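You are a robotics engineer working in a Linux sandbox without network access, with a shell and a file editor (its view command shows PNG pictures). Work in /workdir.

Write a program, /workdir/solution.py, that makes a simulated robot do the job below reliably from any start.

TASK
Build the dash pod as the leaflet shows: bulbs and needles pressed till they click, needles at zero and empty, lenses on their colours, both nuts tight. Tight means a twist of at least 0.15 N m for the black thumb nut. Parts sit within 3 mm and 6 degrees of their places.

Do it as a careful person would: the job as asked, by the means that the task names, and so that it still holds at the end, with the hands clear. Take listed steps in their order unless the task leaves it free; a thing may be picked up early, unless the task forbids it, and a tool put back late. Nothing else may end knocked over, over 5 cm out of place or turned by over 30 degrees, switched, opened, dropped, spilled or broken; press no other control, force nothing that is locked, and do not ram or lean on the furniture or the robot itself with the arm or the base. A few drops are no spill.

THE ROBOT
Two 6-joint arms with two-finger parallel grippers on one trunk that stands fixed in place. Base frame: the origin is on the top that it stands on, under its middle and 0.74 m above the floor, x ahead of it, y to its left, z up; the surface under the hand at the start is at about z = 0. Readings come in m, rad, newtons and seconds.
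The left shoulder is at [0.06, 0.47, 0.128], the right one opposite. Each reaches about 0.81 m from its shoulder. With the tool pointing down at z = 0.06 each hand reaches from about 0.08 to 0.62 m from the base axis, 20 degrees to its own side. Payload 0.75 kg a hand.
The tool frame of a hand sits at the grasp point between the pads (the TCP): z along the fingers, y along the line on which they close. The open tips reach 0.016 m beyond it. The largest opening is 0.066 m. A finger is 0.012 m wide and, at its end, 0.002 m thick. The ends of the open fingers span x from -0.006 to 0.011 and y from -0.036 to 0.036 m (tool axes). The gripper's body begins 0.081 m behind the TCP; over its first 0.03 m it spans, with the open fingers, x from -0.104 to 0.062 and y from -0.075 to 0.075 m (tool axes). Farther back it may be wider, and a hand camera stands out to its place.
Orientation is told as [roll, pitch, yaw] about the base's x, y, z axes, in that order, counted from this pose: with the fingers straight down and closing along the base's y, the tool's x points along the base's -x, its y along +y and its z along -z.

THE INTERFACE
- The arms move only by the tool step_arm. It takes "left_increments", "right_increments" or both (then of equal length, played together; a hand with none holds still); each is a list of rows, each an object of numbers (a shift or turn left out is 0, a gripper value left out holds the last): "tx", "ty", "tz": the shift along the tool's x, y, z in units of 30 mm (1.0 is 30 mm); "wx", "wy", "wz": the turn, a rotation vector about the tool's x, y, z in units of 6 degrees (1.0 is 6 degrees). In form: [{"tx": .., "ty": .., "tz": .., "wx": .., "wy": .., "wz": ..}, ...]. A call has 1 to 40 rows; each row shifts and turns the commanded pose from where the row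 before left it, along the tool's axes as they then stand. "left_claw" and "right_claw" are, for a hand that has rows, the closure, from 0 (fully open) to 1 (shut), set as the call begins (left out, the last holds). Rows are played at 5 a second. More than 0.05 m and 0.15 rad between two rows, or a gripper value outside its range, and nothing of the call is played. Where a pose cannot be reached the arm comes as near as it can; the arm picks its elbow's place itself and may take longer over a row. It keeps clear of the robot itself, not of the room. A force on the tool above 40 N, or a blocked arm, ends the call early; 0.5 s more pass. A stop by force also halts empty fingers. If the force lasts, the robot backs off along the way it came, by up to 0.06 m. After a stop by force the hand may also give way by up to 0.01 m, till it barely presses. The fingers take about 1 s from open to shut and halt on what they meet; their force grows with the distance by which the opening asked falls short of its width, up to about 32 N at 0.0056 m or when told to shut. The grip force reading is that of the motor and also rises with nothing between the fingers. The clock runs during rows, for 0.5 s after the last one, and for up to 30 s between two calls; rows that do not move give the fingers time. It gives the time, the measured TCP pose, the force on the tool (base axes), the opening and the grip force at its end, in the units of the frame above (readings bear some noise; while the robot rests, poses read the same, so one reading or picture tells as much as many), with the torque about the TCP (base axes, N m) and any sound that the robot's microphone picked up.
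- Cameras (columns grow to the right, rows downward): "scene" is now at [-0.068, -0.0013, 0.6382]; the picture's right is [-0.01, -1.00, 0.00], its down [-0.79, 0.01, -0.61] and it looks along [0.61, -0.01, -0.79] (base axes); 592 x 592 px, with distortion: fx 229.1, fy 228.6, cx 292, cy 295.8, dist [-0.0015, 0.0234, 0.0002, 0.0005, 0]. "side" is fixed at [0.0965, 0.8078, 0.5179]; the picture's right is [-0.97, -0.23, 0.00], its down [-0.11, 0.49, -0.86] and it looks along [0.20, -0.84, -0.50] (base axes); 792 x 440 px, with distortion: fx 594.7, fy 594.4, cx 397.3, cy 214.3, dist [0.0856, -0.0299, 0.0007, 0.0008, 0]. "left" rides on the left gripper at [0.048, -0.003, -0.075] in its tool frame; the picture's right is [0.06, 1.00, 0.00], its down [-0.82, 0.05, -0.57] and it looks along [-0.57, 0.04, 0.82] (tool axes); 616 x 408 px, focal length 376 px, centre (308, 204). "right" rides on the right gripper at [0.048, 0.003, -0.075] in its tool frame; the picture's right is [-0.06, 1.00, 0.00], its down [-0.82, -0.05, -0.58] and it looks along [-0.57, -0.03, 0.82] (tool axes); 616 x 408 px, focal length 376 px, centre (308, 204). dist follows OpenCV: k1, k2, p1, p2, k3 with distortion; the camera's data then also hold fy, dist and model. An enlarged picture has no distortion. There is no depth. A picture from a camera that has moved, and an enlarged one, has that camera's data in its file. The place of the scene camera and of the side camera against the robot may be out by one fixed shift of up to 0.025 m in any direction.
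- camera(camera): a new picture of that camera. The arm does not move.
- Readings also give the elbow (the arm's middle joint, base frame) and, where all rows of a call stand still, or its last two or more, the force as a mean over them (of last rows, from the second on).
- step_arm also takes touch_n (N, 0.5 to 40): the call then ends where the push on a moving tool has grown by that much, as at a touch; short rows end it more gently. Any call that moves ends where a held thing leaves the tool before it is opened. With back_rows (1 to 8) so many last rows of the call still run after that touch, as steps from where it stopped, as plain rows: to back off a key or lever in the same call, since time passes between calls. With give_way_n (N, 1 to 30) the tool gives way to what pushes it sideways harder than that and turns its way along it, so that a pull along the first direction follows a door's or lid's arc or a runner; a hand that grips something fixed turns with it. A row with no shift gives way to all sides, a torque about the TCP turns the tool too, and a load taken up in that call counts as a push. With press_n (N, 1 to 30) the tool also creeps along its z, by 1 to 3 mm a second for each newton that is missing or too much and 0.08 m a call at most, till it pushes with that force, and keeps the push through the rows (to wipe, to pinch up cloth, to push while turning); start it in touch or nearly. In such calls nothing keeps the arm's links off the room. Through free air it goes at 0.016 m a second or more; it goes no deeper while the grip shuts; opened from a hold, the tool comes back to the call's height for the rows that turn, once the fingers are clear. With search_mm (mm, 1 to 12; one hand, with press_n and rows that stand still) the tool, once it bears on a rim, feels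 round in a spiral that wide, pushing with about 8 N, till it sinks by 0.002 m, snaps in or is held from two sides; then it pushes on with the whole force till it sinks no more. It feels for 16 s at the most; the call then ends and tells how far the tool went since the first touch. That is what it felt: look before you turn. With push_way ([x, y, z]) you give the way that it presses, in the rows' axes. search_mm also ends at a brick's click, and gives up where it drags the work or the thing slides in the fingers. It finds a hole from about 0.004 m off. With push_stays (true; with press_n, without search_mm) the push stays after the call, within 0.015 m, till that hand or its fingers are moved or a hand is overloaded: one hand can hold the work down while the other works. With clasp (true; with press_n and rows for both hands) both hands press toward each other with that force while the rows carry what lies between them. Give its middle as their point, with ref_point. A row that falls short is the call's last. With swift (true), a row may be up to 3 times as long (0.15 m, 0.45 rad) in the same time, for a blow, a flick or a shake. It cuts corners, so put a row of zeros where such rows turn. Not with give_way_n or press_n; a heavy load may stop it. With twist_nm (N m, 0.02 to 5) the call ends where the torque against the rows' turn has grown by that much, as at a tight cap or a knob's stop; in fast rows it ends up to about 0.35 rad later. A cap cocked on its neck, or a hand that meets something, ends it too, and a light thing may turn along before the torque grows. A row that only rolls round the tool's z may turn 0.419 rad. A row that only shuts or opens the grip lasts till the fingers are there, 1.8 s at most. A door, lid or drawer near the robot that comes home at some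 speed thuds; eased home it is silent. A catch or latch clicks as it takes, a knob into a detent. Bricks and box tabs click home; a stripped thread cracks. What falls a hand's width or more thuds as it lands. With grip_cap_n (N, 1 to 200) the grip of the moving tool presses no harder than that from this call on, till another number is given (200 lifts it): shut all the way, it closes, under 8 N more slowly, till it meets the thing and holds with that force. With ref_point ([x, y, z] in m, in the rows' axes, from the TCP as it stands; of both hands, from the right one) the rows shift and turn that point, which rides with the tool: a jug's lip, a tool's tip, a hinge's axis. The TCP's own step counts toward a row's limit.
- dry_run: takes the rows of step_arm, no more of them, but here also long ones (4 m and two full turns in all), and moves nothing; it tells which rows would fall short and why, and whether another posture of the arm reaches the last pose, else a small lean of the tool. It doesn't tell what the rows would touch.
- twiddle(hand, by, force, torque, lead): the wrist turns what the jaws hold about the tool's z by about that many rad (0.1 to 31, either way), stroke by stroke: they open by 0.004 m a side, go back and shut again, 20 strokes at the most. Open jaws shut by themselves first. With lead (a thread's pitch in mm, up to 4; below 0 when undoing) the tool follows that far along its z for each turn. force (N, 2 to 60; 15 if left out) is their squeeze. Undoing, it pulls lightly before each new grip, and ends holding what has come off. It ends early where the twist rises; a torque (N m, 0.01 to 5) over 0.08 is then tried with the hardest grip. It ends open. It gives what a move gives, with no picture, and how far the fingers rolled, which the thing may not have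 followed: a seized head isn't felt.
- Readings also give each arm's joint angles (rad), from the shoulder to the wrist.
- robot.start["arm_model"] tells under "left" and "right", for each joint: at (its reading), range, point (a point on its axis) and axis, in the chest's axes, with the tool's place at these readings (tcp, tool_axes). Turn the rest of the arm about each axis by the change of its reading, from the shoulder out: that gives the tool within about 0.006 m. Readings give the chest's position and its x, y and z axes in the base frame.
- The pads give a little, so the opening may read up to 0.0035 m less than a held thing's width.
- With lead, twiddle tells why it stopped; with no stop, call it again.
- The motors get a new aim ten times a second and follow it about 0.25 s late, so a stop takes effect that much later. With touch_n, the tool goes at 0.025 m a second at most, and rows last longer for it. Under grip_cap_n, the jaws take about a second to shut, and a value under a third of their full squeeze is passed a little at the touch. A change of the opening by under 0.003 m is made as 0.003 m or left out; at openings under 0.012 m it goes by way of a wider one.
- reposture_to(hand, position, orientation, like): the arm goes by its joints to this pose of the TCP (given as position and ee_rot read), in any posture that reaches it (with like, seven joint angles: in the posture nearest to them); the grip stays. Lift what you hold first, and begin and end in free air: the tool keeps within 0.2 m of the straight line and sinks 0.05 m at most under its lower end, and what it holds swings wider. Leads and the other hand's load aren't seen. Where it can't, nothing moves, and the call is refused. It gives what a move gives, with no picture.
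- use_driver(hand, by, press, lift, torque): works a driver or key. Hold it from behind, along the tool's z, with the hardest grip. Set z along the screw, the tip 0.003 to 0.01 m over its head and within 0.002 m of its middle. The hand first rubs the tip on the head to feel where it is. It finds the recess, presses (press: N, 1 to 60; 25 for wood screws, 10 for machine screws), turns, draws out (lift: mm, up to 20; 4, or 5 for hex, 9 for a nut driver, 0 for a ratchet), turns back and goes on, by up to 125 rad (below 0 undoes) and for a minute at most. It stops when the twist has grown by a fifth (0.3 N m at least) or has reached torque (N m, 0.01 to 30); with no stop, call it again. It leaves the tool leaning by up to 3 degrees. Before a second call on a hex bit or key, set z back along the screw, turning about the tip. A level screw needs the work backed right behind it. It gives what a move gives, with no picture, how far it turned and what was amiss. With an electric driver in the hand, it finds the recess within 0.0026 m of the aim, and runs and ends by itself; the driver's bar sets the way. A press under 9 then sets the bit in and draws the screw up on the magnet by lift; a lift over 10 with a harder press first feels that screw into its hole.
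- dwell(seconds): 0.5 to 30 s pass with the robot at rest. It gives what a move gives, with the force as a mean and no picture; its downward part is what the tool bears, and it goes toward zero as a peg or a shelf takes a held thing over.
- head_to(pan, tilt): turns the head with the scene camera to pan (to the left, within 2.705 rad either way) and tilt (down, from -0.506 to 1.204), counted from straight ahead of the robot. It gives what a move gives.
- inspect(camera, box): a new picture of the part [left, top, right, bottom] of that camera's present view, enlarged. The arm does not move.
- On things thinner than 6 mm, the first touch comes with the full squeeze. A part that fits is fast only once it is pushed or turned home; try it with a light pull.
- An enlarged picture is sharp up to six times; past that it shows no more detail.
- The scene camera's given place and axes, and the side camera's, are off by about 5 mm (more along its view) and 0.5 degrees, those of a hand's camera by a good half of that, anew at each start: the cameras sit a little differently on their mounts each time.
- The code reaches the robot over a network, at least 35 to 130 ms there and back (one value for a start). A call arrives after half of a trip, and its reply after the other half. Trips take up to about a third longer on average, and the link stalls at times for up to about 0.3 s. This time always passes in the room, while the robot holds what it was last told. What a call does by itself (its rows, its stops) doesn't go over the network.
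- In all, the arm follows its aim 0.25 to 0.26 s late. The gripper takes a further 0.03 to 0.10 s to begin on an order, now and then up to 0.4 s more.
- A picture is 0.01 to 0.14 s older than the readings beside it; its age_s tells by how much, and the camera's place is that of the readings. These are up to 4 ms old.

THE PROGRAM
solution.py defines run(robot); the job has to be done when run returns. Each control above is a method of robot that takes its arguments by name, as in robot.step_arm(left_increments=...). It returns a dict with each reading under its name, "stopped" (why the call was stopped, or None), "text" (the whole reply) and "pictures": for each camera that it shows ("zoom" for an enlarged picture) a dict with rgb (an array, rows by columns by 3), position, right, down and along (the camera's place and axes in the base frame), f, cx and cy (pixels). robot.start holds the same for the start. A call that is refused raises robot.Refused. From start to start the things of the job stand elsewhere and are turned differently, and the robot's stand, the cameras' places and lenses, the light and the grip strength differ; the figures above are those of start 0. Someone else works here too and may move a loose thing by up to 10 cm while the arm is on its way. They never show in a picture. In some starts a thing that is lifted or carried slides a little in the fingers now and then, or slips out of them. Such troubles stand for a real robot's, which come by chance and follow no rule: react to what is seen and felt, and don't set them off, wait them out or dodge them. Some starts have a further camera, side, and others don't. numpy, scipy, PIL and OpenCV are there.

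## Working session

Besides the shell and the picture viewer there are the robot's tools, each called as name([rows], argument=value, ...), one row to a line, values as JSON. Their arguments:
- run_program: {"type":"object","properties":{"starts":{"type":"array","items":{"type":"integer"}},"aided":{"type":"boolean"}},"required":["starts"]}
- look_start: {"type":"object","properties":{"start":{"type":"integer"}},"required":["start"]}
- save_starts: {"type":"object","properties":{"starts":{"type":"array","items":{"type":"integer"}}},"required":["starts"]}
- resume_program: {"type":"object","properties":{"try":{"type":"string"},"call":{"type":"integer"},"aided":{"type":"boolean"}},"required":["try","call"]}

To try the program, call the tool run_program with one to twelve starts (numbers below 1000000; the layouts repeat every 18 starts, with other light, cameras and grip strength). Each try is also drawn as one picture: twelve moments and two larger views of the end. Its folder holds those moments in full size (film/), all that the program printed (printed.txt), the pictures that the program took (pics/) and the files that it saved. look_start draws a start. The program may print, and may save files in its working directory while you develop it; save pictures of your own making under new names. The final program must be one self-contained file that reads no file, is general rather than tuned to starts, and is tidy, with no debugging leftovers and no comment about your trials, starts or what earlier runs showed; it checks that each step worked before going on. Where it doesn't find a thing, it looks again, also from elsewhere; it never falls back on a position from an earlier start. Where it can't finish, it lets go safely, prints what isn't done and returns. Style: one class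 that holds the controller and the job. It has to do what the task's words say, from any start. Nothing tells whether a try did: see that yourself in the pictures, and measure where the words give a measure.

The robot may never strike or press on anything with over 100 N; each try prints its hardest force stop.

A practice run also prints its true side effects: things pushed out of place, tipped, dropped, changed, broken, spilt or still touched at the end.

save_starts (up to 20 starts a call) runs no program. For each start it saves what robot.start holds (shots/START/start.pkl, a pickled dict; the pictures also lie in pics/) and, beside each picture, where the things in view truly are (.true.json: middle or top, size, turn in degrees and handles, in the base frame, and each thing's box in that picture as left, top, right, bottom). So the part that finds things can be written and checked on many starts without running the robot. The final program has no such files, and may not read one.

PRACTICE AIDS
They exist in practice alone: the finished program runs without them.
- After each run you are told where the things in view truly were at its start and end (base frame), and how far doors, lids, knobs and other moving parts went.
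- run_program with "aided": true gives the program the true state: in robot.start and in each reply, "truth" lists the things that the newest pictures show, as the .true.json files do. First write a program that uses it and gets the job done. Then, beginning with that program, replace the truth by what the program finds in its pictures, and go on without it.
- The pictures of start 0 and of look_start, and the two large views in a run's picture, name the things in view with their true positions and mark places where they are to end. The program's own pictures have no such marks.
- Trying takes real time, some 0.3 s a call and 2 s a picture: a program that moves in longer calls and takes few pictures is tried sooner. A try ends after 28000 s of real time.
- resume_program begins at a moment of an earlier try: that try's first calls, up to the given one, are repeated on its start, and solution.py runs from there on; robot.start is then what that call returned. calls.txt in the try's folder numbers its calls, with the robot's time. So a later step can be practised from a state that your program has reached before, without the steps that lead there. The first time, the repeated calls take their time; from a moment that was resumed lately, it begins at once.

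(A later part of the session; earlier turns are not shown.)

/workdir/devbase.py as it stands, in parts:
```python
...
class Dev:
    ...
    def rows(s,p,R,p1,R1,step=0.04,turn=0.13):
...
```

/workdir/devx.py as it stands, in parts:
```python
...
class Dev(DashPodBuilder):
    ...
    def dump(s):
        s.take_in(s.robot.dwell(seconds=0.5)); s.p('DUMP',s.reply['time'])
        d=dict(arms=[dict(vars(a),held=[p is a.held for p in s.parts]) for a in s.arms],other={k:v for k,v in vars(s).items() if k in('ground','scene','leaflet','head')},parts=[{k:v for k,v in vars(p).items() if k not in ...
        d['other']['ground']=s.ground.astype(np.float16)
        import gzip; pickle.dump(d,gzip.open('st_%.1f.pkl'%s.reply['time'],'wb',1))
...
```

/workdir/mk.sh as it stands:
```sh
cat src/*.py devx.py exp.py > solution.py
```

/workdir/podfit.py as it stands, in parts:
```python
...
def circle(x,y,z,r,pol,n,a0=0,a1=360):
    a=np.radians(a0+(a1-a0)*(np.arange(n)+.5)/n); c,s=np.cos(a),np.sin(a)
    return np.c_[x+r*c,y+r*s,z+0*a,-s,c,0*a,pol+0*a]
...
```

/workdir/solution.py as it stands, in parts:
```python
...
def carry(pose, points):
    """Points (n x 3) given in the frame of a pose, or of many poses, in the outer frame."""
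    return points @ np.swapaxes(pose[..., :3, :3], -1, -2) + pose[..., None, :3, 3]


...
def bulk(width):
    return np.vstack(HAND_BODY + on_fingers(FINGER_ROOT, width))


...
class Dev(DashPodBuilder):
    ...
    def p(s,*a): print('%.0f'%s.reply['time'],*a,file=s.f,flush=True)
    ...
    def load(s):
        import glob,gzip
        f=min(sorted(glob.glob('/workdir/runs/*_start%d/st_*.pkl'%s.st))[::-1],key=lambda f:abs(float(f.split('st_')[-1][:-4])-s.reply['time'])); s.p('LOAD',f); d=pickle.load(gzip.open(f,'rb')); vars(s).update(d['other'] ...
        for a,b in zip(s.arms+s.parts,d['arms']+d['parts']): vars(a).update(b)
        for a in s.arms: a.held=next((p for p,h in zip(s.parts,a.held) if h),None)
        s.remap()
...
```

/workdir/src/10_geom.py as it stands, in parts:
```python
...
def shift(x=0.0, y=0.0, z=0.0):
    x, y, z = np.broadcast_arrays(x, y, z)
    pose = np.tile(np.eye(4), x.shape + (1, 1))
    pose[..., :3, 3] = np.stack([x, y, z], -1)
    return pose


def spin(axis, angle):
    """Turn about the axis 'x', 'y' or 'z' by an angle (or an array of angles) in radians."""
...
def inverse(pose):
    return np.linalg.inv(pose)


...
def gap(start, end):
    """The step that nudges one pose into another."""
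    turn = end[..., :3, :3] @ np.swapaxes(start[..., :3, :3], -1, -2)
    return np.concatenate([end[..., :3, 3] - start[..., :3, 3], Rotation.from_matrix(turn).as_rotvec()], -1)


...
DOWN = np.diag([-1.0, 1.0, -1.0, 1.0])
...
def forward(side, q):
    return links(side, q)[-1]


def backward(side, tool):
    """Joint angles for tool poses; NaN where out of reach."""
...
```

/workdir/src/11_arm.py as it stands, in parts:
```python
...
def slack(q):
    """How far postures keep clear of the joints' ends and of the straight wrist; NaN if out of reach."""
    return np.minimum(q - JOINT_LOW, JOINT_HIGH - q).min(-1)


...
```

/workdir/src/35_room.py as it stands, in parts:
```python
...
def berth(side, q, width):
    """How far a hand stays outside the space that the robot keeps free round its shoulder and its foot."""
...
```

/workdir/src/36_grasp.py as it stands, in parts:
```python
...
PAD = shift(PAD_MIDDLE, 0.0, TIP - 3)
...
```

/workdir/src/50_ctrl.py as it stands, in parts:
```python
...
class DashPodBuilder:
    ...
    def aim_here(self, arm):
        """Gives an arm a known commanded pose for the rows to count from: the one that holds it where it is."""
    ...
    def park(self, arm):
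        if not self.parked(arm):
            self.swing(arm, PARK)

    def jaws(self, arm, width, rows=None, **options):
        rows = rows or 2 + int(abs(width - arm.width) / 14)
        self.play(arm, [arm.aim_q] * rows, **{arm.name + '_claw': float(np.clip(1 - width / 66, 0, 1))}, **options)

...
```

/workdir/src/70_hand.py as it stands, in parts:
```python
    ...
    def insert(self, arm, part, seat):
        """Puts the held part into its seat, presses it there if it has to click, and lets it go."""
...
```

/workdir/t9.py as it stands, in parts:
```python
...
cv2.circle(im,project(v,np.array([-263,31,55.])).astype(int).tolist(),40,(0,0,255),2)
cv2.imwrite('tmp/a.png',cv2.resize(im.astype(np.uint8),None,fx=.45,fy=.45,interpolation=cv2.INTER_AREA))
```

```bash
cd /workdir && cp exp.py exp_main.py && cat > exp.py <<'EOF'
def run(robot):
    d=Dev(robot); rng=np.random.default_rng(d.st); out=[]
    for a in d.arms: d.aim_here(a); d.park(a)
    arm=d.arms[d.st%2]; W=(16,26,40)[d.st%3]; d.jaws(arm,W)
    n=400000
    r=rng.uniform(100,200,n); an=rng.uniform(-2.2,0.6,n)*arm.side
    T=shift(60+r*np.cos(an),470*arm.side+r*np.sin(an),rng.uniform(-12,25,n))@spin('z',rng.uniform(0,6.3,n))@spin('y',rng.uniform(-.9,.7,n))@DOWN@inverse(PAD)
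    Q=backward(arm.side,T); ok=slack(Q)>0.03; Q=Q[ok][:20000]; B=berth(arm.side,Q,W); Q=Q[(B>-15)&(B<40)][:1200]
    for i,q in enumerate(Q):
        path=np.linspace(arm.aim_q,q,6); path[1:-1,1]-=.3
        P=[arm.aim]+list(forward(arm.side,path[1:])); P.insert(-1,shift(z=40.)@P[-1]); rows=[]
        for a,b in zip(P,P[1:]):
            s=gap(np.eye(4),inverse(a)@b); rows.append(dict(zip(('tx','ty','tz','wx','wy','wz'),np.r_[s[:3]/30,s[3:]/np.radians(6)].tolist())))
        try: rep=robot.dry_run(**{arm.name+'_increments':rows})
        except robot.Refused as e: rep={'text':'REFUSED %s'%e}
        out.append((arm.side,W,q,{k:v for k,v in rep.items() if k!='pictures'}))
        if time.time()-d.t0>900: break
    pickle.dump(out,open('dry.pkl','wb')); print(len(out))
EOF
sh mk.sh
```

```text
(no output)
```

run_program(starts=[18,19,20,22], aided=true)

```text
start 18: the program ran to its end; ended at 83 s after 1205 calls; force stops 0; side effects: none; picture: runs/051_start18/film.png
truly, at the start (base frame, m): green lamp lens middle [0.337, 0.254, 0.027], turned -94.0 degrees; blue lamp lens middle [0.315, 0.15, 0.027], turned -90.0 degrees; red lamp lens middle [0.383, 0.328, 0.027], turned 93.0 degrees; orange lamp lens middle [0.315, 0.202, 0.027], turned -90.0 degrees; speedometer middle [0.41, 0.183, 0.027], turned -90.0 degrees; fuel gauge middle [0.457, 0.352, 0.023], turned -56.0 degrees; dash pod cover middle [0.411, -0.248, 0.034], turned -90.0 degrees; dash bulb middle [0.275, 0.292, 0.018], turned 176.0 degrees; dash bulb middle [0.196, 0.265, 0.012], turned 180.0 degrees; dash bulb middle [0.25, 0.215, 0.025], turned -90.0 degrees; dash bulb middle [0.223, 0.147, 0.018], turned 2.0 degrees; dash bulb middle [0.216, 0.093, 0.018], turned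 51.0 degrees; long needle middle [0.236, -0.131, 0.017], turned 52.0 degrees; short needle middle [0.255, -0.231, 0.017], turned -90.0 degrees; black thumb nut middle [0.25, -0.285, 0.019], turned -90.0 degrees; black thumb nut middle [0.301, -0.282, 0.019], turned 83.0 degrees
truly, at the end (base frame, m): green lamp lens middle [0.337, 0.254, 0.027], turned -94.0 degrees; blue lamp lens middle [0.315, 0.15, 0.027], turned -90.0 degrees; red lamp lens middle [0.383, 0.328, 0.027], turned 93.0 degrees; orange lamp lens middle [0.315, 0.202, 0.027], turned -90.0 degrees; speedometer middle [0.41, 0.183, 0.027], turned -90.0 degrees; fuel gauge middle [0.457, 0.352, 0.023], turned -56.0 degrees; dash pod cover middle [0.411, -0.248, 0.034], turned -90.0 degrees; dash bulb middle [0.275, 0.292, 0.018], turned 176.0 degrees; dash bulb middle [0.196, 0.265, 0.012], turned 180.0 degrees; dash bulb middle [0.25, 0.215, 0.025], turned -90.0 degrees; dash bulb middle [0.223, 0.147, 0.018], turned 2.0 degrees; dash bulb middle [0.216, 0.093, 0.018], turned 51.0 degrees; long needle middle [0.236, -0.131, 0.017], turned 52.0 degrees; short needle middle [0.255, -0.231, 0.017], turned -90.0 degrees; black thumb nut middle [0.25, -0.285, 0.019], turned -90.0 degrees; black thumb nut middle [0.301, -0.282, 0.019], turned 83.0 degrees
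1200

start 19: the program ran to its end; ended at 122 s after 1205 calls; force stops 0; side effects: none; picture: runs/051_start19/film.png
truly, at the start (base frame, m): green lamp lens middle [0.326, 0.201, 0.027], turned -123.0 degrees; blue lamp lens middle [0.315, 0.1, 0.027], turned -90.0 degrees; red lamp lens middle [0.328, 0.308, 0.015], turned -135.0 degrees; orange lamp lens middle [0.315, 0.152, 0.027], turned -90.0 degrees; speedometer middle [0.44, 0.111, 0.027], turned -140.0 degrees; fuel gauge middle [0.404, 0.311, 0.021], turned -109.0 degrees; dash pod cover middle [0.411, -0.298, 0.034], turned -90.0 degrees; dash bulb middle [0.19, 0.235, 0.006], turned 162.0 degrees; dash bulb middle [0.224, 0.219, 0.018], turned -82.0 degrees; dash bulb middle [0.22, 0.155, 0.018], turned 167.0 degrees; dash bulb middle [0.194, 0.12, 0.006], turned 147.0 degrees; dash bulb middle [0.235, 0.066, 0.018], turned -105.0 degrees; long needle middle [0.217, -0.179, 0.017], turned 140.0 degrees; short needle middle [0.251, -0.283, 0.017], turned -177.0 degrees; black thumb nut middle [0.251, -0.397, 0.019], turned 119.0 degrees; black thumb nut middle [0.326, -0.4, 0.019], turned -128.0 degrees
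truly, at the end (base frame, m): green lamp lens middle [0.326, 0.201, 0.027], turned -123.0 degrees; blue lamp lens middle [0.315, 0.1, 0.027], turned -90.0 degrees; red lamp lens middle [0.328, 0.308, 0.015], turned -135.0 degrees; orange lamp lens middle [0.315, 0.152, 0.027], turned -90.0 degrees; speedometer middle [0.44, 0.111, 0.027], turned -140.0 degrees; fuel gauge middle [0.404, 0.311, 0.021], turned -109.0 degrees; dash pod cover middle [0.411, -0.298, 0.034], turned -90.0 degrees; dash bulb middle [0.19, 0.235, 0.006], turned 162.0 degrees; dash bulb middle [0.224, 0.219, 0.018], turned -82.0 degrees; dash bulb middle [0.22, 0.155, 0.018], turned 167.0 degrees; dash bulb middle [0.194, 0.12, 0.006], turned 147.0 degrees; dash bulb middle [0.235, 0.066, 0.018], turned -105.0 degrees; long needle middle [0.217, -0.179, 0.017], turned 140.0 degrees; short needle middle [0.251, -0.283, 0.017], turned -177.0 degrees; black thumb nut middle [0.251, -0.397, 0.019], turned 119.0 degrees; black thumb nut middle [0.326, -0.4, 0.019], turned -128.0 degrees
1200

start 20: the program ran to its end; ended at 68 s after 1205 calls; force stops 0; side effects: none; picture: runs/051_start20/film.png
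truly, at the start (base frame, m): green lamp lens middle [0.361, 0.221, 0.027], turned 21.0 degrees; blue lamp lens middle [0.295, 0.082, 0.027], turned -2.0 degrees; red lamp lens middle [0.29, 0.251, 0.027], turned -5.0 degrees; orange lamp lens middle [0.33, 0.178, 0.027], turned -50.0 degrees; speedometer middle [0.426, 0.112, 0.027], turned 89.0 degrees; fuel gauge middle [0.446, 0.194, 0.027], turned -134.0 degrees; dash pod cover middle [0.411, -0.298, 0.034], turned -90.0 degrees; dash bulb middle [0.246, 0.277, 0.018], turned 8.0 degrees; dash bulb middle [0.229, 0.205, 0.018], turned 13.0 degrees; dash bulb middle [0.213, 0.13, 0.018], turned 27.0 degrees; dash bulb middle [0.145, 0.2, 0.006], turned -34.0 degrees; dash bulb middle [0.236, 0.043, 0.018], turned 123.0 degrees; long needle middle [0.211, -0.144, 0.017], turned -142.0 degrees; short needle middle [0.26, -0.225, 0.017], turned -48.0 degrees; black thumb nut middle [0.228, -0.321, 0.019], turned 35.0 degrees; black thumb nut middle [0.321, -0.301, 0.019], turned -50.0 degrees
truly, at the end (base frame, m): green lamp lens middle [0.361, 0.221, 0.027], turned 21.0 degrees; blue lamp lens middle [0.295, 0.082, 0.027], turned -2.0 degrees; red lamp lens middle [0.29, 0.251, 0.027], turned -5.0 degrees; orange lamp lens middle [0.33, 0.178, 0.027], turned -50.0 degrees; speedometer middle [0.426, 0.112, 0.027], turned 89.0 degrees; fuel gauge middle [0.446, 0.194, 0.027], turned -134.0 degrees; dash pod cover middle [0.411, -0.298, 0.034], turned -90.0 degrees; dash bulb middle [0.246, 0.277, 0.018], turned 8.0 degrees; dash bulb middle [0.229, 0.205, 0.018], turned 13.0 degrees; dash bulb middle [0.213, 0.13, 0.018], turned 27.0 degrees; dash bulb middle [0.145, 0.2, 0.006], turned -34.0 degrees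; dash bulb middle [0.236, 0.043, 0.018], turned 123.0 degrees; long needle middle [0.211, -0.144, 0.017], turned -142.0 degrees; short needle middle [0.26, -0.225, 0.017], turned -48.0 degrees; black thumb nut middle [0.228, -0.321, 0.019], turned 35.0 degrees; black thumb nut middle [0.321, -0.301, 0.019], turned -50.0 degrees
1200

start 22: the program ran to its end; ended at 135 s after 1205 calls; force stops 0; side effects: none; picture: runs/051_start22/film.png
truly, at the start (base frame, m): green lamp lens middle [0.33, 0.313, 0.027], turned 5.0 degrees; blue lamp lens middle [0.315, 0.2, 0.027], turned -90.0 degrees; red lamp lens middle [0.368, 0.413, 0.01], turned 1.0 degrees; orange lamp lens middle [0.315, 0.252, 0.027], turned -90.0 degrees; speedometer middle [0.41, 0.233, 0.027], turned -90.0 degrees; fuel gauge middle [0.448, 0.31, 0.027], turned 88.0 degrees; dash pod cover middle [0.411, -0.198, 0.034], turned -90.0 degrees; dash bulb middle [0.249, 0.383, 0.018], turned 1.0 degrees; dash bulb middle [0.219, 0.318, 0.018], turned 15.0 degrees; dash bulb middle [0.278, 0.248, 0.018], turned -123.0 degrees; dash bulb middle [0.214, 0.267, 0.018], turned 51.0 degrees; dash bulb middle [0.213, 0.181, 0.018], turned -2.0 degrees; long needle middle [0.249, -0.124, 0.017], turned -90.0 degrees; short needle middle [0.286, -0.166, 0.017], turned -89.0 degrees; black thumb nut middle [0.259, -0.282, 0.019], turned 44.0 degrees; black thumb nut middle [0.305, -0.299, 0.019], turned -36.0 degrees
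truly, at the end (base frame, m): green lamp lens middle [0.33, 0.313, 0.027], turned 5.0 degrees; blue lamp lens middle [0.315, 0.2, 0.027], turned -90.0 degrees; red lamp lens middle [0.368, 0.413, 0.01], turned 1.0 degrees; orange lamp lens middle [0.315, 0.252, 0.027], turned -90.0 degrees; speedometer middle [0.41, 0.233, 0.027], turned -90.0 degrees; fuel gauge middle [0.448, 0.31, 0.027], turned 88.0 degrees; dash pod cover middle [0.411, -0.198, 0.034], turned -90.0 degrees; dash bulb middle [0.249, 0.383, 0.018], turned 1.0 degrees; dash bulb middle [0.219, 0.318, 0.018], turned 15.0 degrees; dash bulb middle [0.278, 0.248, 0.018], turned -123.0 degrees; dash bulb middle [0.214, 0.267, 0.018], turned 51.0 degrees; dash bulb middle [0.213, 0.181, 0.018], turned -2.0 degrees; long needle middle [0.249, -0.124, 0.017], turned -90.0 degrees; short needle middle [0.286, -0.166, 0.017], turned -89.0 degrees; black thumb nut middle [0.259, -0.282, 0.019], turned 44.0 degrees; black thumb nut middle [0.305, -0.299, 0.019], turned -36.0 degrees
1200
```

```bash
cd /workdir && cp exp.py exp_dry.py && cp exp_main.py exp.py && sh mk.sh && cat > t.py <<'EOF'
from solution import *
import glob,re,collections
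D=sum((pickle.load(open(f,'rb')) for f in glob.glob('runs/051*/dry.pkl')),[])
c=collections.Counter(re.sub(r'-?[\d.]+','#',str(d[3]))[:420] for d in D)
for k,v in c.most_common(8): print(v,k,'\n')
for d in D[:200]:
    if 'short' in str(d[3]): print(d[3]); break
EOF
python t.py
```

```text
2835 {'stopped': None, 'text': 'every row is in reach', 'every row is in reach': '', 'truth': [{'name': 'green lamp lens', 'centre': [#, #, #], 'size': [#, #, #], 'yaw': #, 'tilt': #, 'foot_top_z': [#, #]}, {'name': 'blue lamp lens', 'centre': [#, #, #], 'size': [#, #, #], 'yaw': #, 'tilt': #, 'foot_top_z': [#, #]}, {'name': 'red lamp lens', 'centre': [#, #, #], 'size': [#, #, #], 'yaw': #, 'tilt': #, 'foot_top_z': [#, #] 

978 {'stopped': None, 'text': "left hand would fall short: row # (row #: the arm would meet the robot's body; short by # m and # rad; no clear posture reaches the last pose from here; it does with the tool turned by [#, #, #] rad about the base axes)", 'left hand would fall short': "row # (row #: the arm would meet the robot's body; short by # m and # rad; no clear posture reaches the last pose from here; it does with th 

316 {'stopped': None, 'text': "right hand would fall short: row # (row #: the arm would meet the robot's body; short by # m and # rad; no clear posture reaches the last pose from here; it does with the tool turned by [#, #, #] rad about the base axes)", 'right hand would fall short': "row # (row #: the arm would meet the robot's body; short by # m and # rad; no clear posture reaches the last pose from here; it does with  

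310 {'stopped': None, 'text': "left hand would fall short: row #, # (row #: the arm would meet the robot's body; short by # m and # rad; no clear posture reaches the last pose from here; it does with the tool turned by [#, #, #] rad about the base axes)", 'left hand would fall short': "row #, # (row #: the arm would meet the robot's body; short by # m and # rad; no clear posture reaches the last pose from here; it does w 

148 {'stopped': None, 'text': "left hand would fall short: row #, # (row #: the arm would meet the robot's body; short by # m and # rad; no clear posture reaches the last pose from here)", 'left hand would fall short': "row #, # (row #: the arm would meet the robot's body; short by # m and # rad; no clear posture reaches the last pose from here)", 'truth': [{'name': 'green lamp lens', 'centre': [#, #, #], 'size': [#, #,  

87 {'stopped': None, 'text': "right hand would fall short: row #, # (row #: the arm would meet the robot's body; short by # m and # rad; no clear posture reaches the last pose from here; it does with the tool turned by [#, #, #] rad about the base axes)", 'right hand would fall short': "row #, # (row #: the arm would meet the robot's body; short by # m and # rad; no clear posture reaches the last pose from here; it does 

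42 {'stopped': None, 'text': "right hand would fall short: row #, # (row #: the arm would meet the robot's body; short by # m and # rad; no clear posture reaches the last pose from here)", 'right hand would fall short': "row #, # (row #: the arm would meet the robot's body; short by # m and # rad; no clear posture reaches the last pose from here)", 'truth': [{'name': 'green lamp lens', 'centre': [#, #, #], 'size': [#, # 

30 {'stopped': None, 'text': "left hand would fall short: row # (row #: the arm would meet the robot's body; short by # m and # rad; another posture of the arm reaches the last pose)", 'left hand would fall short': "row # (row #: the arm would meet the robot's body; short by # m and # rad; another posture of the arm reaches the last pose)", 'truth': [{'name': 'green lamp lens', 'centre': [#, #, #], 'size': [#, #, #], 'y 

{'stopped': None, 'text': 'every row is in reach', 'every row is in reach': '', 'truth': [{'name': 'green lamp lens', 'centre': [0.361, 0.221, 0.027], 'size': [0.021, 0.021, 0.031], 'yaw': 21.0, 'tilt': 0, 'foot_top_z': [0.012, 0.043]}, {'name': 'blue lamp lens', 'centre': [0.295, 0.082, 0.027], 'size': [0.021, 0.021, 0.031], 'yaw': -2.0, 'tilt': 0, 'foot_top_z': [0.012, 0.043]}, {'name': 'red lamp lens', 'centre': [0.29, 0.251, 0.027], 'size': [0.021, 0.021, 0.031], 'yaw': -5.0, 'tilt': 0, 'foot_top_z': [0.012, 0.043]}, {'name': 'orange lamp lens', 'centre': [0.33, 0.178, 0.027], 'size': [0.021, 0.021, 0.031], 'yaw': -50.0, 'tilt': 0, 'foot_top_z': [0.012, 0.043]}, {'name': 'speedometer', 'centre': [0.426, 0.112, 0.027], 'size': [0.066, 0.06, 0.03], 'yaw': 89.0, 'tilt': 0, 'foot_top_z': [0.012, 0.042]}, {'name': 'fuel gauge', 'centre': [0.446, 0.194, 0.027], 'size': [0.046, 0.04, 0.03], 'yaw': -134.0, 'tilt': 0, 'foot_top_z': [0.012,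 0.042]}, {'name': 'dash pod cover', 'centre': [0.411, -0.298, 0.034], 'size': [0.211, 0.11, 0.044], 'yaw': -90.0, 'tilt': 0, 'foot_top_z': [0.012, 0.056]}, {'name': 'dash bulb', 'centre': [0.246, 0.277, 0.018], 'size': [0.012, 0.012, 0.024], 'yaw': 8.0, 'tilt': 90, 'foot_top_z': [0.012, 0.024]}, {'name': 'dash bulb', 'centre': [0.229, 0.205, 0.018], 'size': [0.012, 0.012, 0.024], 'yaw': 13.0, 'tilt': 90, 'foot_top_z': [0.012, 0.024]}, {'name': 'dash bulb', 'centre': [0.213, 0.13, 0.018], 'size': [0.012, 0.012, 0.024], 'yaw': 27.0, 'tilt': 90, 'foot_top_z': [0.012, 0.024]}, {'name': 'dash bulb', 'centre': [0.145, 0.2, 0.006], 'size': [0.012, 0.012, 0.024], 'yaw': -34.0, 'tilt': 90, 'foot_top_z': [-0.003, 0.014]}, {'name': 'dash bulb', 'centre': [0.236, 0.043, 0.018], 'size': [0.012, 0.012, 0.024], 'yaw': 123.0, 'tilt': 90, 'foot_top_z': [0.012, 0.024]}, {'name': 'long needle', 'centre': [0.211, -0.144, 0.017], 'size': [0.025, 0.025, 0.01], 'yaw': -142.0, 'tilt': 0, 'foot_top_z': [0.012, 0.022]}, {'name': 'short needle', 'centre': [0.26, -0.225, 0.017], 'size': [0.022, 0.013, 0.01], 'yaw': -48.0, 'tilt': 0, 'foot_top_z': [0.012, 0.022]}, {'name': 'black thumb nut', 'centre': [0.228, -0.321, 0.019], 'size': [0.024, 0.024, 0.014], 'yaw': 35.0, 'tilt': 0, 'foot_top_z': [0.012, 0.026]}, {'name': 'black thumb nut', 'centre': [0.321, -0.301, 0.019], 'size': [0.024, 0.024, 0.014], 'yaw': -50.0, 'tilt': 0, 'foot_top_z': [0.012, 0.026]}]}
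```

```bash
cd /workdir && cat > t.py <<'EOF'
from solution import *
import glob,re,collections
import matplotlib; matplotlib.use('Agg'); import matplotlib.pyplot as plt
D=sum((pickle.load(open(f,'rb')) for f in glob.glob('runs/051*/dry.pkl')),[])
S=np.array([d[0] for d in D]);W=np.array([d[1] for d in D]);Q=np.array([d[2] for d in D]);bad=np.array(['fall short' in d[3]['text'] for d in D])
short=np.array([float((re.findall(r'short by ([\d.]+) m',d[3]['text']) or [0])[-1]) for d in D])*1e3
np.savez('tmp/dry.npz',S=S,W=W,Q=Q,bad=bad,short=short)
B=np.array([berth(1,q[None],w)[0] for q,w in zip(Q,W)])
for lo in range(-15,40,5):
    m=(B>=lo)&(B<lo+5); print(lo,m.sum(),'bad %.2f'%bad[m].mean(),[('%.2f'%bad[m&(W==w)].mean()) for w in (16,26,40)],short[m].max())
print(np.unique(short)[:8])
T=forward(1,Q); P=(T@PAD)[:,:3,3]
fig,ax=plt.subplots(1,3,figsize=(16,6))
b1=np.array([ (lambda p:np.maximum(np.hypot(p[:,0]-60,p[:,1]-470)-88,p[:,2]-250).min())(carry(t,bulk(w))) for t,w in zip(T,W)])
m=b1>40
ax[0].scatter(P[m,0],P[m,1],c=np.where(bad[m],'r','g'),s=5); ax[0].axis('equal')
ax[1].scatter(np.hypot(P[m,0]-60,P[m,1]-470),P[m,2],c=np.where(bad[m],'r','g'),s=5)
ax[2].scatter(np.hypot(P[:,0]-60,P[:,1]-470),b1,c=np.where(bad,'r','g'),s=5)
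plt.tight_layout(); plt.savefig('tmp/a.png',dpi=70)
EOF
python t.py
```

```text
Traceback (most recent call last):
  File "/workdir/t.py", line 3, in <module>
    import matplotlib; matplotlib.use('Agg'); import matplotlib.pyplot as plt
    ^^^^^^^^^^^^^^^^^
ModuleNotFoundError: No module named 'matplotlib'
```

View /workdir/tmp/a.png

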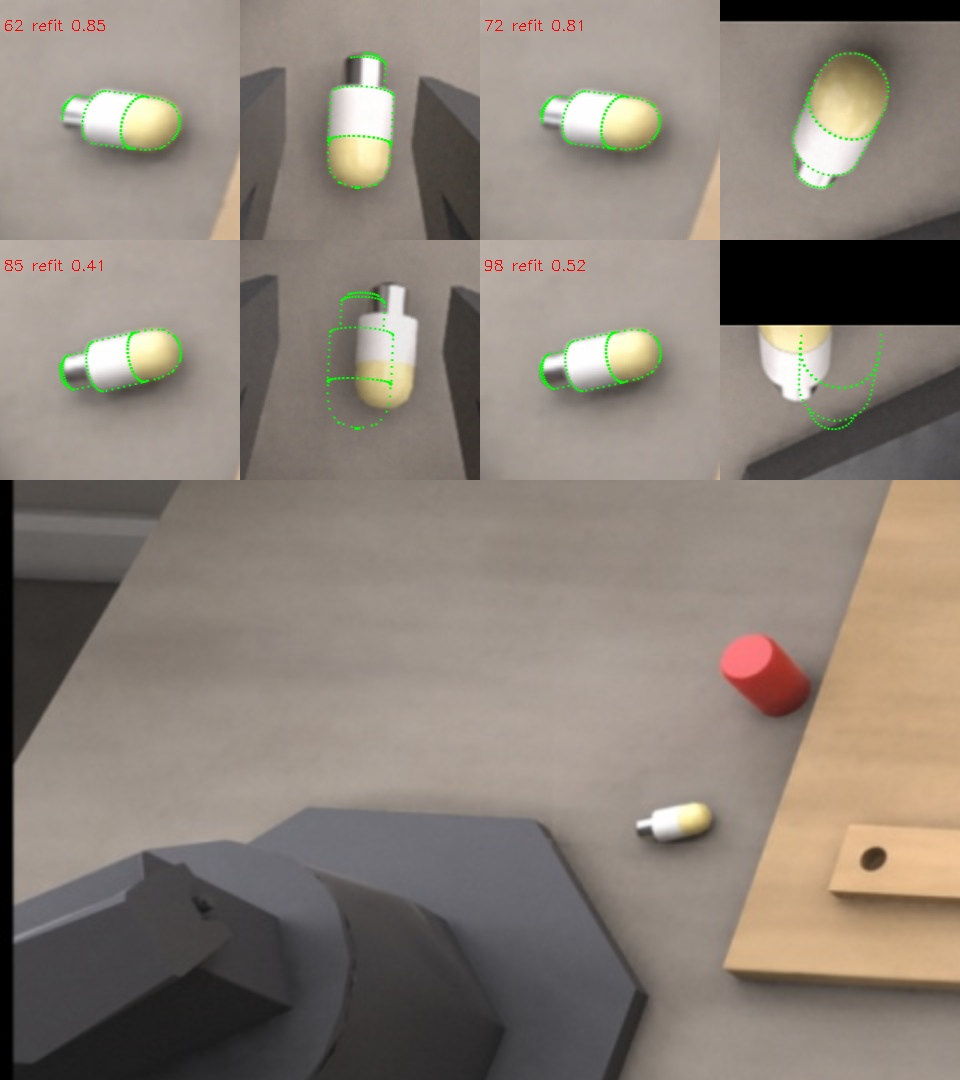

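```bash
cd /workdir && cat > sc.py <<'EOF'
import cv2,numpy as np
def scat(x,y,bad,n=420):
    im=np.full((n,n,3),255,np.uint8); x0,x1,y0,y1=x.min(),x.max(),y.min(),y.max()
    for a,b,c in zip(x,y,bad): cv2.circle(im,(int(20+(a-x0)/(x1-x0)*(n-30)),int(n-20-(b-y0)/(y1-y0)*(n-30))),1,(0,0,255) if c else (0,160,0),-1)
    cv2.putText(im,'x %.0f..%.0f y %.0f..%.0f'%(x0,x1,y0,y1),(5,n-4),0,.45,(0,0,0),1); return im
EOF
cat > t.py <<'EOF'
from solution import *
from sc import scat
import glob,re,collections
D=sum((pickle.load(open(f,'rb')) for f in glob.glob('runs/051*/dry.pkl')),[])
S=np.array([d[0] for d in D]);W=np.array([d[1] for d in D]);Q=np.array([d[2] for d in D]);bad=np.array(['fall short' in d[3]['text'] for d in D])
short=np.array([float((re.findall(r'short by ([\d.]+) m',d[3]['text']) or [0])[-1]) for d in D])*1e3
np.savez('tmp/dry.npz',S=S,W=W,Q=Q,bad=bad,short=short)
B=np.array([berth(1,q[None],w)[0] for q,w in zip(Q,W)])
for lo in range(-15,40,5):
    m=(B>=lo)&(B<lo+5); print(lo,m.sum(),'bad %.2f'%bad[m].mean(),[('%.2f'%bad[m&(W==w)].mean()) for w in (16,26,40)],short[m].max())
print(np.unique(short)[:8])
T=forward(1,Q); P=(T@PAD)[:,:3,3]
b1=np.array([ (lambda p:np.maximum(np.hypot(p[:,0]-60,p[:,1]-470)-88,p[:,2]-250).min())(carry(t,bulk(w))) for t,w in zip(T,W)])
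m=b1>30; R=np.hypot(P[:,0]-60,P[:,1]-470)
cv2.imwrite('tmp/a.png',np.hstack([scat(P[m,0],P[m,1],bad[m]),scat(R[m],P[m,2],bad[m]),scat(R,b1,bad)]))
EOF
python t.py
```

```text
-15 542 bad 0.83 ['0.77', '0.86', '0.86'] 61.0
-10 553 bad 0.75 ['0.71', '0.73', '0.81'] 55.0
-5 543 bad 0.67 ['0.65', '0.63', '0.77'] 42.0
0 500 bad 0.50 ['0.46', '0.49', '0.57'] 42.0
5 484 bad 0.41 ['0.42', '0.39', '0.44'] 41.0
10 449 bad 0.28 ['0.35', '0.25', '0.29'] 40.0
15 435 bad 0.21 ['0.20', '0.23', '0.20'] 39.0
20 392 bad 0.11 ['0.17', '0.07', '0.12'] 39.0
25 358 bad 0.05 ['0.05', '0.05', '0.06'] 38.0
30 317 bad 0.01 ['0.01', '0.01', '0.01'] 36.0
35 227 bad 0.01 ['0.03', '0.00', '0.00'] 11.0
[0. 3. 4. 5. 6. 7. 8. 9.]
```

View /workdir/tmp/a.png

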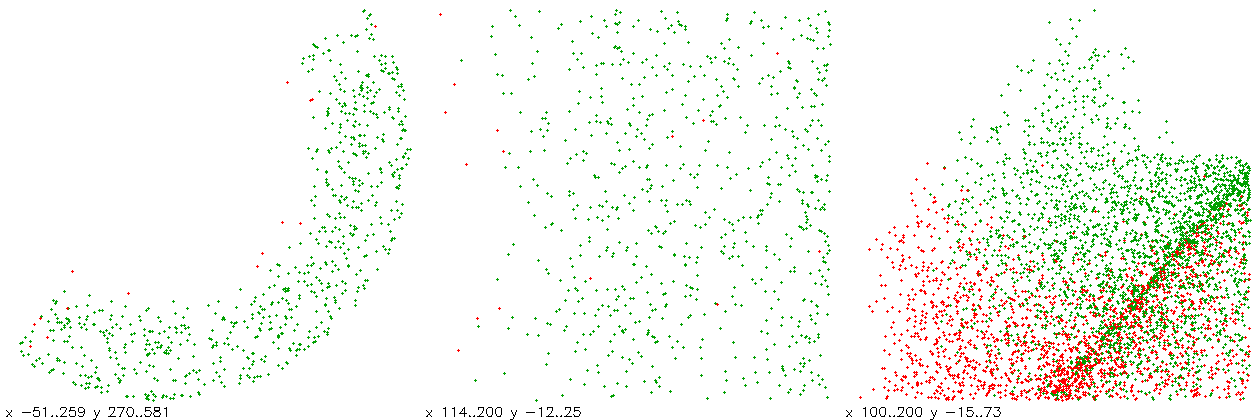

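```bash
cd /workdir && cat > t.py <<'EOF'
from solution import *
np.set_printoptions(precision=3)
L=[e for e in pickle.load(open('runs/050_start153/log.pkl','rb')) if e['kind']=='follow' and (465<e['t']<566 or 668<e['t']<684)]
for e in L:
    print('%.0f'%e['t'],'goal',e['path'][-1],'q-aim',e['q']-e['aim_q'],'berth %.0f'%berth(1,e['aim_q'][None],28)[0],gap(forward(1,e['aim_q']),forward(1,e['q']))[:3].round())
EOF
python t.py; grep -h "joints allow" runs/0[23]*/log.txt | head -2 | cut -c1-400; python - <<'EOF'
import pickle
d=pickle.load(open('/workdir/shots/0/start.pkl','rb'))
m=d['arm_model']['left']; print([j['range'] for j in m['joints']] if 'joints' in m else m)
EOF
```

```text
467 goal [ 1.207 -0.336  2.567 -0.     1.196  0.138] q-aim [-0.01  -0.004 -0.004 -0.003  0.008 -0.007] berth 9 [2. 1. 2.]
470 goal [ 1.206 -0.272  2.605  0.003  1.095  0.129] q-aim [-0.008 -0.004 -0.002 -0.002  0.005 -0.005] berth 9 [1. 0. 1.]
471 goal [ 1.206 -0.259  2.611  0.003  1.075  0.127] q-aim [-0.007 -0.003  0.002 -0.003  0.    -0.004] berth 9 [1. 1. 0.]
474 goal [ 1.208 -0.258  2.61   0.004  1.075  0.129] q-aim [-0.001 -0.001  0.    -0.002  0.001  0.003] berth 9 [0. 0. 0.]
476 goal [ 1.208 -0.212  2.629  0.007  1.01   0.124] q-aim [-0.002  0.005 -0.005 -0.002  0.007 -0.003] berth 9 [1. 0. 0.]
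478 goal [ 1.294 -0.198  2.616  0.035  1.004  0.192] q-aim [-0.008  0.004  0.012 -0.004  0.001 -0.011] berth 17 [ 0.  6. -2.]
481 goal [ 1.288 -0.309  2.563  0.025  1.171  0.202] q-aim [-0.006  0.014  0.012  0.    -0.006 -0.01 ] berth 16 [-0.  4. -4.]
485 goal [-0.55 -0.7   2.25  0.    1.45  0.  ] q-aim [ 0.012  0.004  0.015 -0.005  0.005  0.006] berth 23 [-2. -3. -6.]
501 goal [ 1.222 -0.443  2.623  0.029  1.094  0.481] q-aim [-0.012  0.001  0.003  0.    -0.001 -0.01 ] berth 8 [ 1.  1. -1.]
504 goal [ 1.221 -0.379  2.665  0.034  0.989  0.469] q-aim [ 0.002  0.    -0.001 -0.006  0.004  0.008] berth 7 [1. 1. 0.]
505 goal [ 1.221 -0.365  2.672  0.036  0.968  0.466] q-aim [ 0.002 -0.001 -0.004 -0.004  0.007  0.004] berth 7 [ 1. -0.  1.]
507 goal [ 1.222 -0.366  2.673  0.036  0.968  0.467] q-aim [-0.011 -0.004 -0.008 -0.001  0.009 -0.005] berth 7 [ 2. -1.  2.]
510 goal [ 1.225 -0.369  2.675  0.036  0.969  0.469] q-aim [-0.011 -0.022 -0.01  -0.005  0.031 -0.003] berth 6 [2. 1. 6.]
513 goal [ 1.227 -0.362  2.677  0.037  0.96   0.47 ] q-aim [-0.008 -0.029 -0.01  -0.005  0.036  0.001] berth 7 [2. 1. 7.]
516 goal [ 1.227 -0.321  2.694  0.041  0.902  0.463] q-aim [-0.01  -0.063 -0.029 -0.01   0.094  0.006] berth 7 [ 3.  1. 17.]
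520 goal [ 1.228 -0.314  2.696  0.042  0.893  0.462] q-aim [-0.012 -0.07  -0.029 -0.015  0.1    0.007] berth 7 [ 3.  2. 18.]
524 goal [ 1.231 -0.307  2.697  0.043  0.885  0.464] q-aim [-0.011 -0.071 -0.029 -0.015  0.097  0.005] berth 7 [ 3.  1. 18.]
527 goal [ 1.305 -0.282  2.661  0.055  0.89   0.531] q-aim [-0.008 -0.062 -0.019 -0.017  0.097  0.011] berth 20 [ 2.  6. 16.]
530 goal [ 1.299 -0.443  2.562  0.031  1.151  0.564] q-aim [-0.014 -0.034 -0.027  0.     0.077 -0.012] berth 20 [ 1.  5. 14.]
535 goal [-0.55 -0.7   2.25  0.    1.45  0.  ] q-aim [-0.008  0.013 -0.047  0.005  0.054 -0.007] berth 23 [-1. -0. 12.]
548 goal [ 1.194 -0.3    2.547  0.069  1.201  0.294] q-aim [-0.014 -0.053 -0.035 -0.009  0.088 -0.001] berth 15 [ 3.  2. 19.]
552 goal [ 1.194 -0.237  2.582  0.075  1.102  0.279] q-aim [-0.017 -0.063 -0.028 -0.009  0.086  0.   ] berth 15 [ 3.  1. 19.]
556 goal [ 1.194 -0.224  2.589  0.076  1.083  0.276] q-aim [-0.016 -0.059 -0.03  -0.008  0.093  0.004] berth 14 [ 3.  1. 19.]
560 goal [ 1.198 -0.218  2.59   0.078  1.075  0.278] q-aim [-0.011 -0.06  -0.029 -0.012  0.09   0.011] berth 15 [ 3.  1. 18.]
564 goal [ 1.2   -0.213  2.592  0.079  1.068  0.279] q-aim [-0.013 -0.066 -0.024 -0.012  0.085  0.009] berth 14 [ 3.  2. 18.]
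671 goal [ 1.218 -0.426  2.613  0.028  1.104  0.423] q-aim [-0.004 -0.    -0.    -0.     0.003 -0.004] berth 8 [0. 1. 0.]
673 goal [ 1.218 -0.362  2.654  0.033  1.     0.412] q-aim [ 0.    -0.005 -0.001 -0.006  0.006  0.003] berth 7 [1. 1. 1.]
675 goal [ 1.218 -0.349  2.661  0.035  0.979  0.409] q-aim [-0.005  0.001 -0.002  0.001  0.007 -0.005] berth 7 [0. 1. 0.]
677 goal [ 1.218 -0.303  2.682  0.039  0.914  0.401] q-aim [-0.003 -0.002 -0.002 -0.003  0.008  0.002] berth 7 [1. 1. 1.]
680 goal [ 1.303 -0.27   2.653  0.055  0.903  0.475] q-aim [-0.001  0.001  0.012 -0.004  0.007 -0.003] berth 22 [-1.  6. -2.]
682 goal [ 1.303 -0.383  2.593  0.041  1.081  0.498] q-aim [-0.001  0.015  0.011  0.007 -0.001 -0.013] berth 22 [-2.  4. -5.]
{'at': [1.05697, 0.2981, 0.00017, 1.00304, -0.00175, 1.85651, 1.05086], 'range': [[-3.05433, 3.05433], [-1.81514, 1.22173], [0.0, 0.0], [0.03491, 3.10669], [-3.05433, 3.05433], [-1.8326, 2.19911], [-3.05433, 3.05433]], 'point': [[0.06, 0.47, -0.048], [0.06, 0.47, 0.0], [0.06, 0.47, 0.0], [0.1313, 0.3437, 0.2693], [0.226, 0.1758, 0.3226], [0.2734, 0.0919, 0.3492], [0.2727, 0.0934, 0.2445]], 'axis': [[0.0, 0.0, -1.0], [0.8709, 0.4915, 0.0], [0.0, 0.0, 0.0], [0.8709, 0.4915, 0.0], [-0.4737, 0.8394, -0.2664], [0.8707, 0.4918, 0.0016], [0.0065, -0.0147, 0.9999]], 'slides': [False, False, False, False, False, False, False], 'tcp': [0.2722, 0.0948, 0.1495], 'tool_axes': [[-1.0, 0.0048, 0.0058], [0.0049, 0.9999, 0.0147], [-0.0057, 0.0147, -0.9999]]}
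```

```bash
cd /workdir && cat > t.py <<'EOF'
from solution import *
import glob
np.set_printoptions(precision=1)
E=[]
for f in sorted(glob.glob('runs/04[5-8]*/log.pkl')+glob.glob('runs/050*/log.pkl')):
    L=[e for e in pickle.load(open(f,'rb')) if e['kind']=='follow']; out=[]
    for e in L:
        g=gap(forward(e['side'],e['path'][-1]),forward(e['side'],e['q']))[:3]; E.append(np.r_[np.linalg.norm(g),np.abs(e['q0']-e['q']).max()>.3,np.linalg.norm(e['force'])])
        if np.linalg.norm(g)>7 and np.linalg.norm(e['force'])<7: out.append('%.0f:%s b%.0f'%(e['t'],g.round().astype(int).tolist(),berth(e['side'],e['q'][None],28)[0]))
    if out: print(f,len(out),out[:4])
E=np.array(E); m=E[:,1]>0
print(np.percentile(E[m,0],[50,90,99,99.9]),m.sum())
EOF
python t.py
```

```text
runs/045_start112/log.pkl 1 ['52:[-1, -1, -8] b372']
runs/046_start110/log.pkl 1 ['948:[-2, 1, -7] b425']
runs/046_start117/log.pkl 1 ['200:[7, 1, -1] b383']
runs/048_start138/log.pkl 1 ['57:[-1, 0, 8] b378']
runs/050_start153/log.pkl 30 ['516:[2, 1, 17] b6', '520:[3, 2, 18] b6', '524:[3, 1, 18] b7', '527:[3, 1, 18] b16']
[ 1.4  2.6  4.6 13.2] 4493
```

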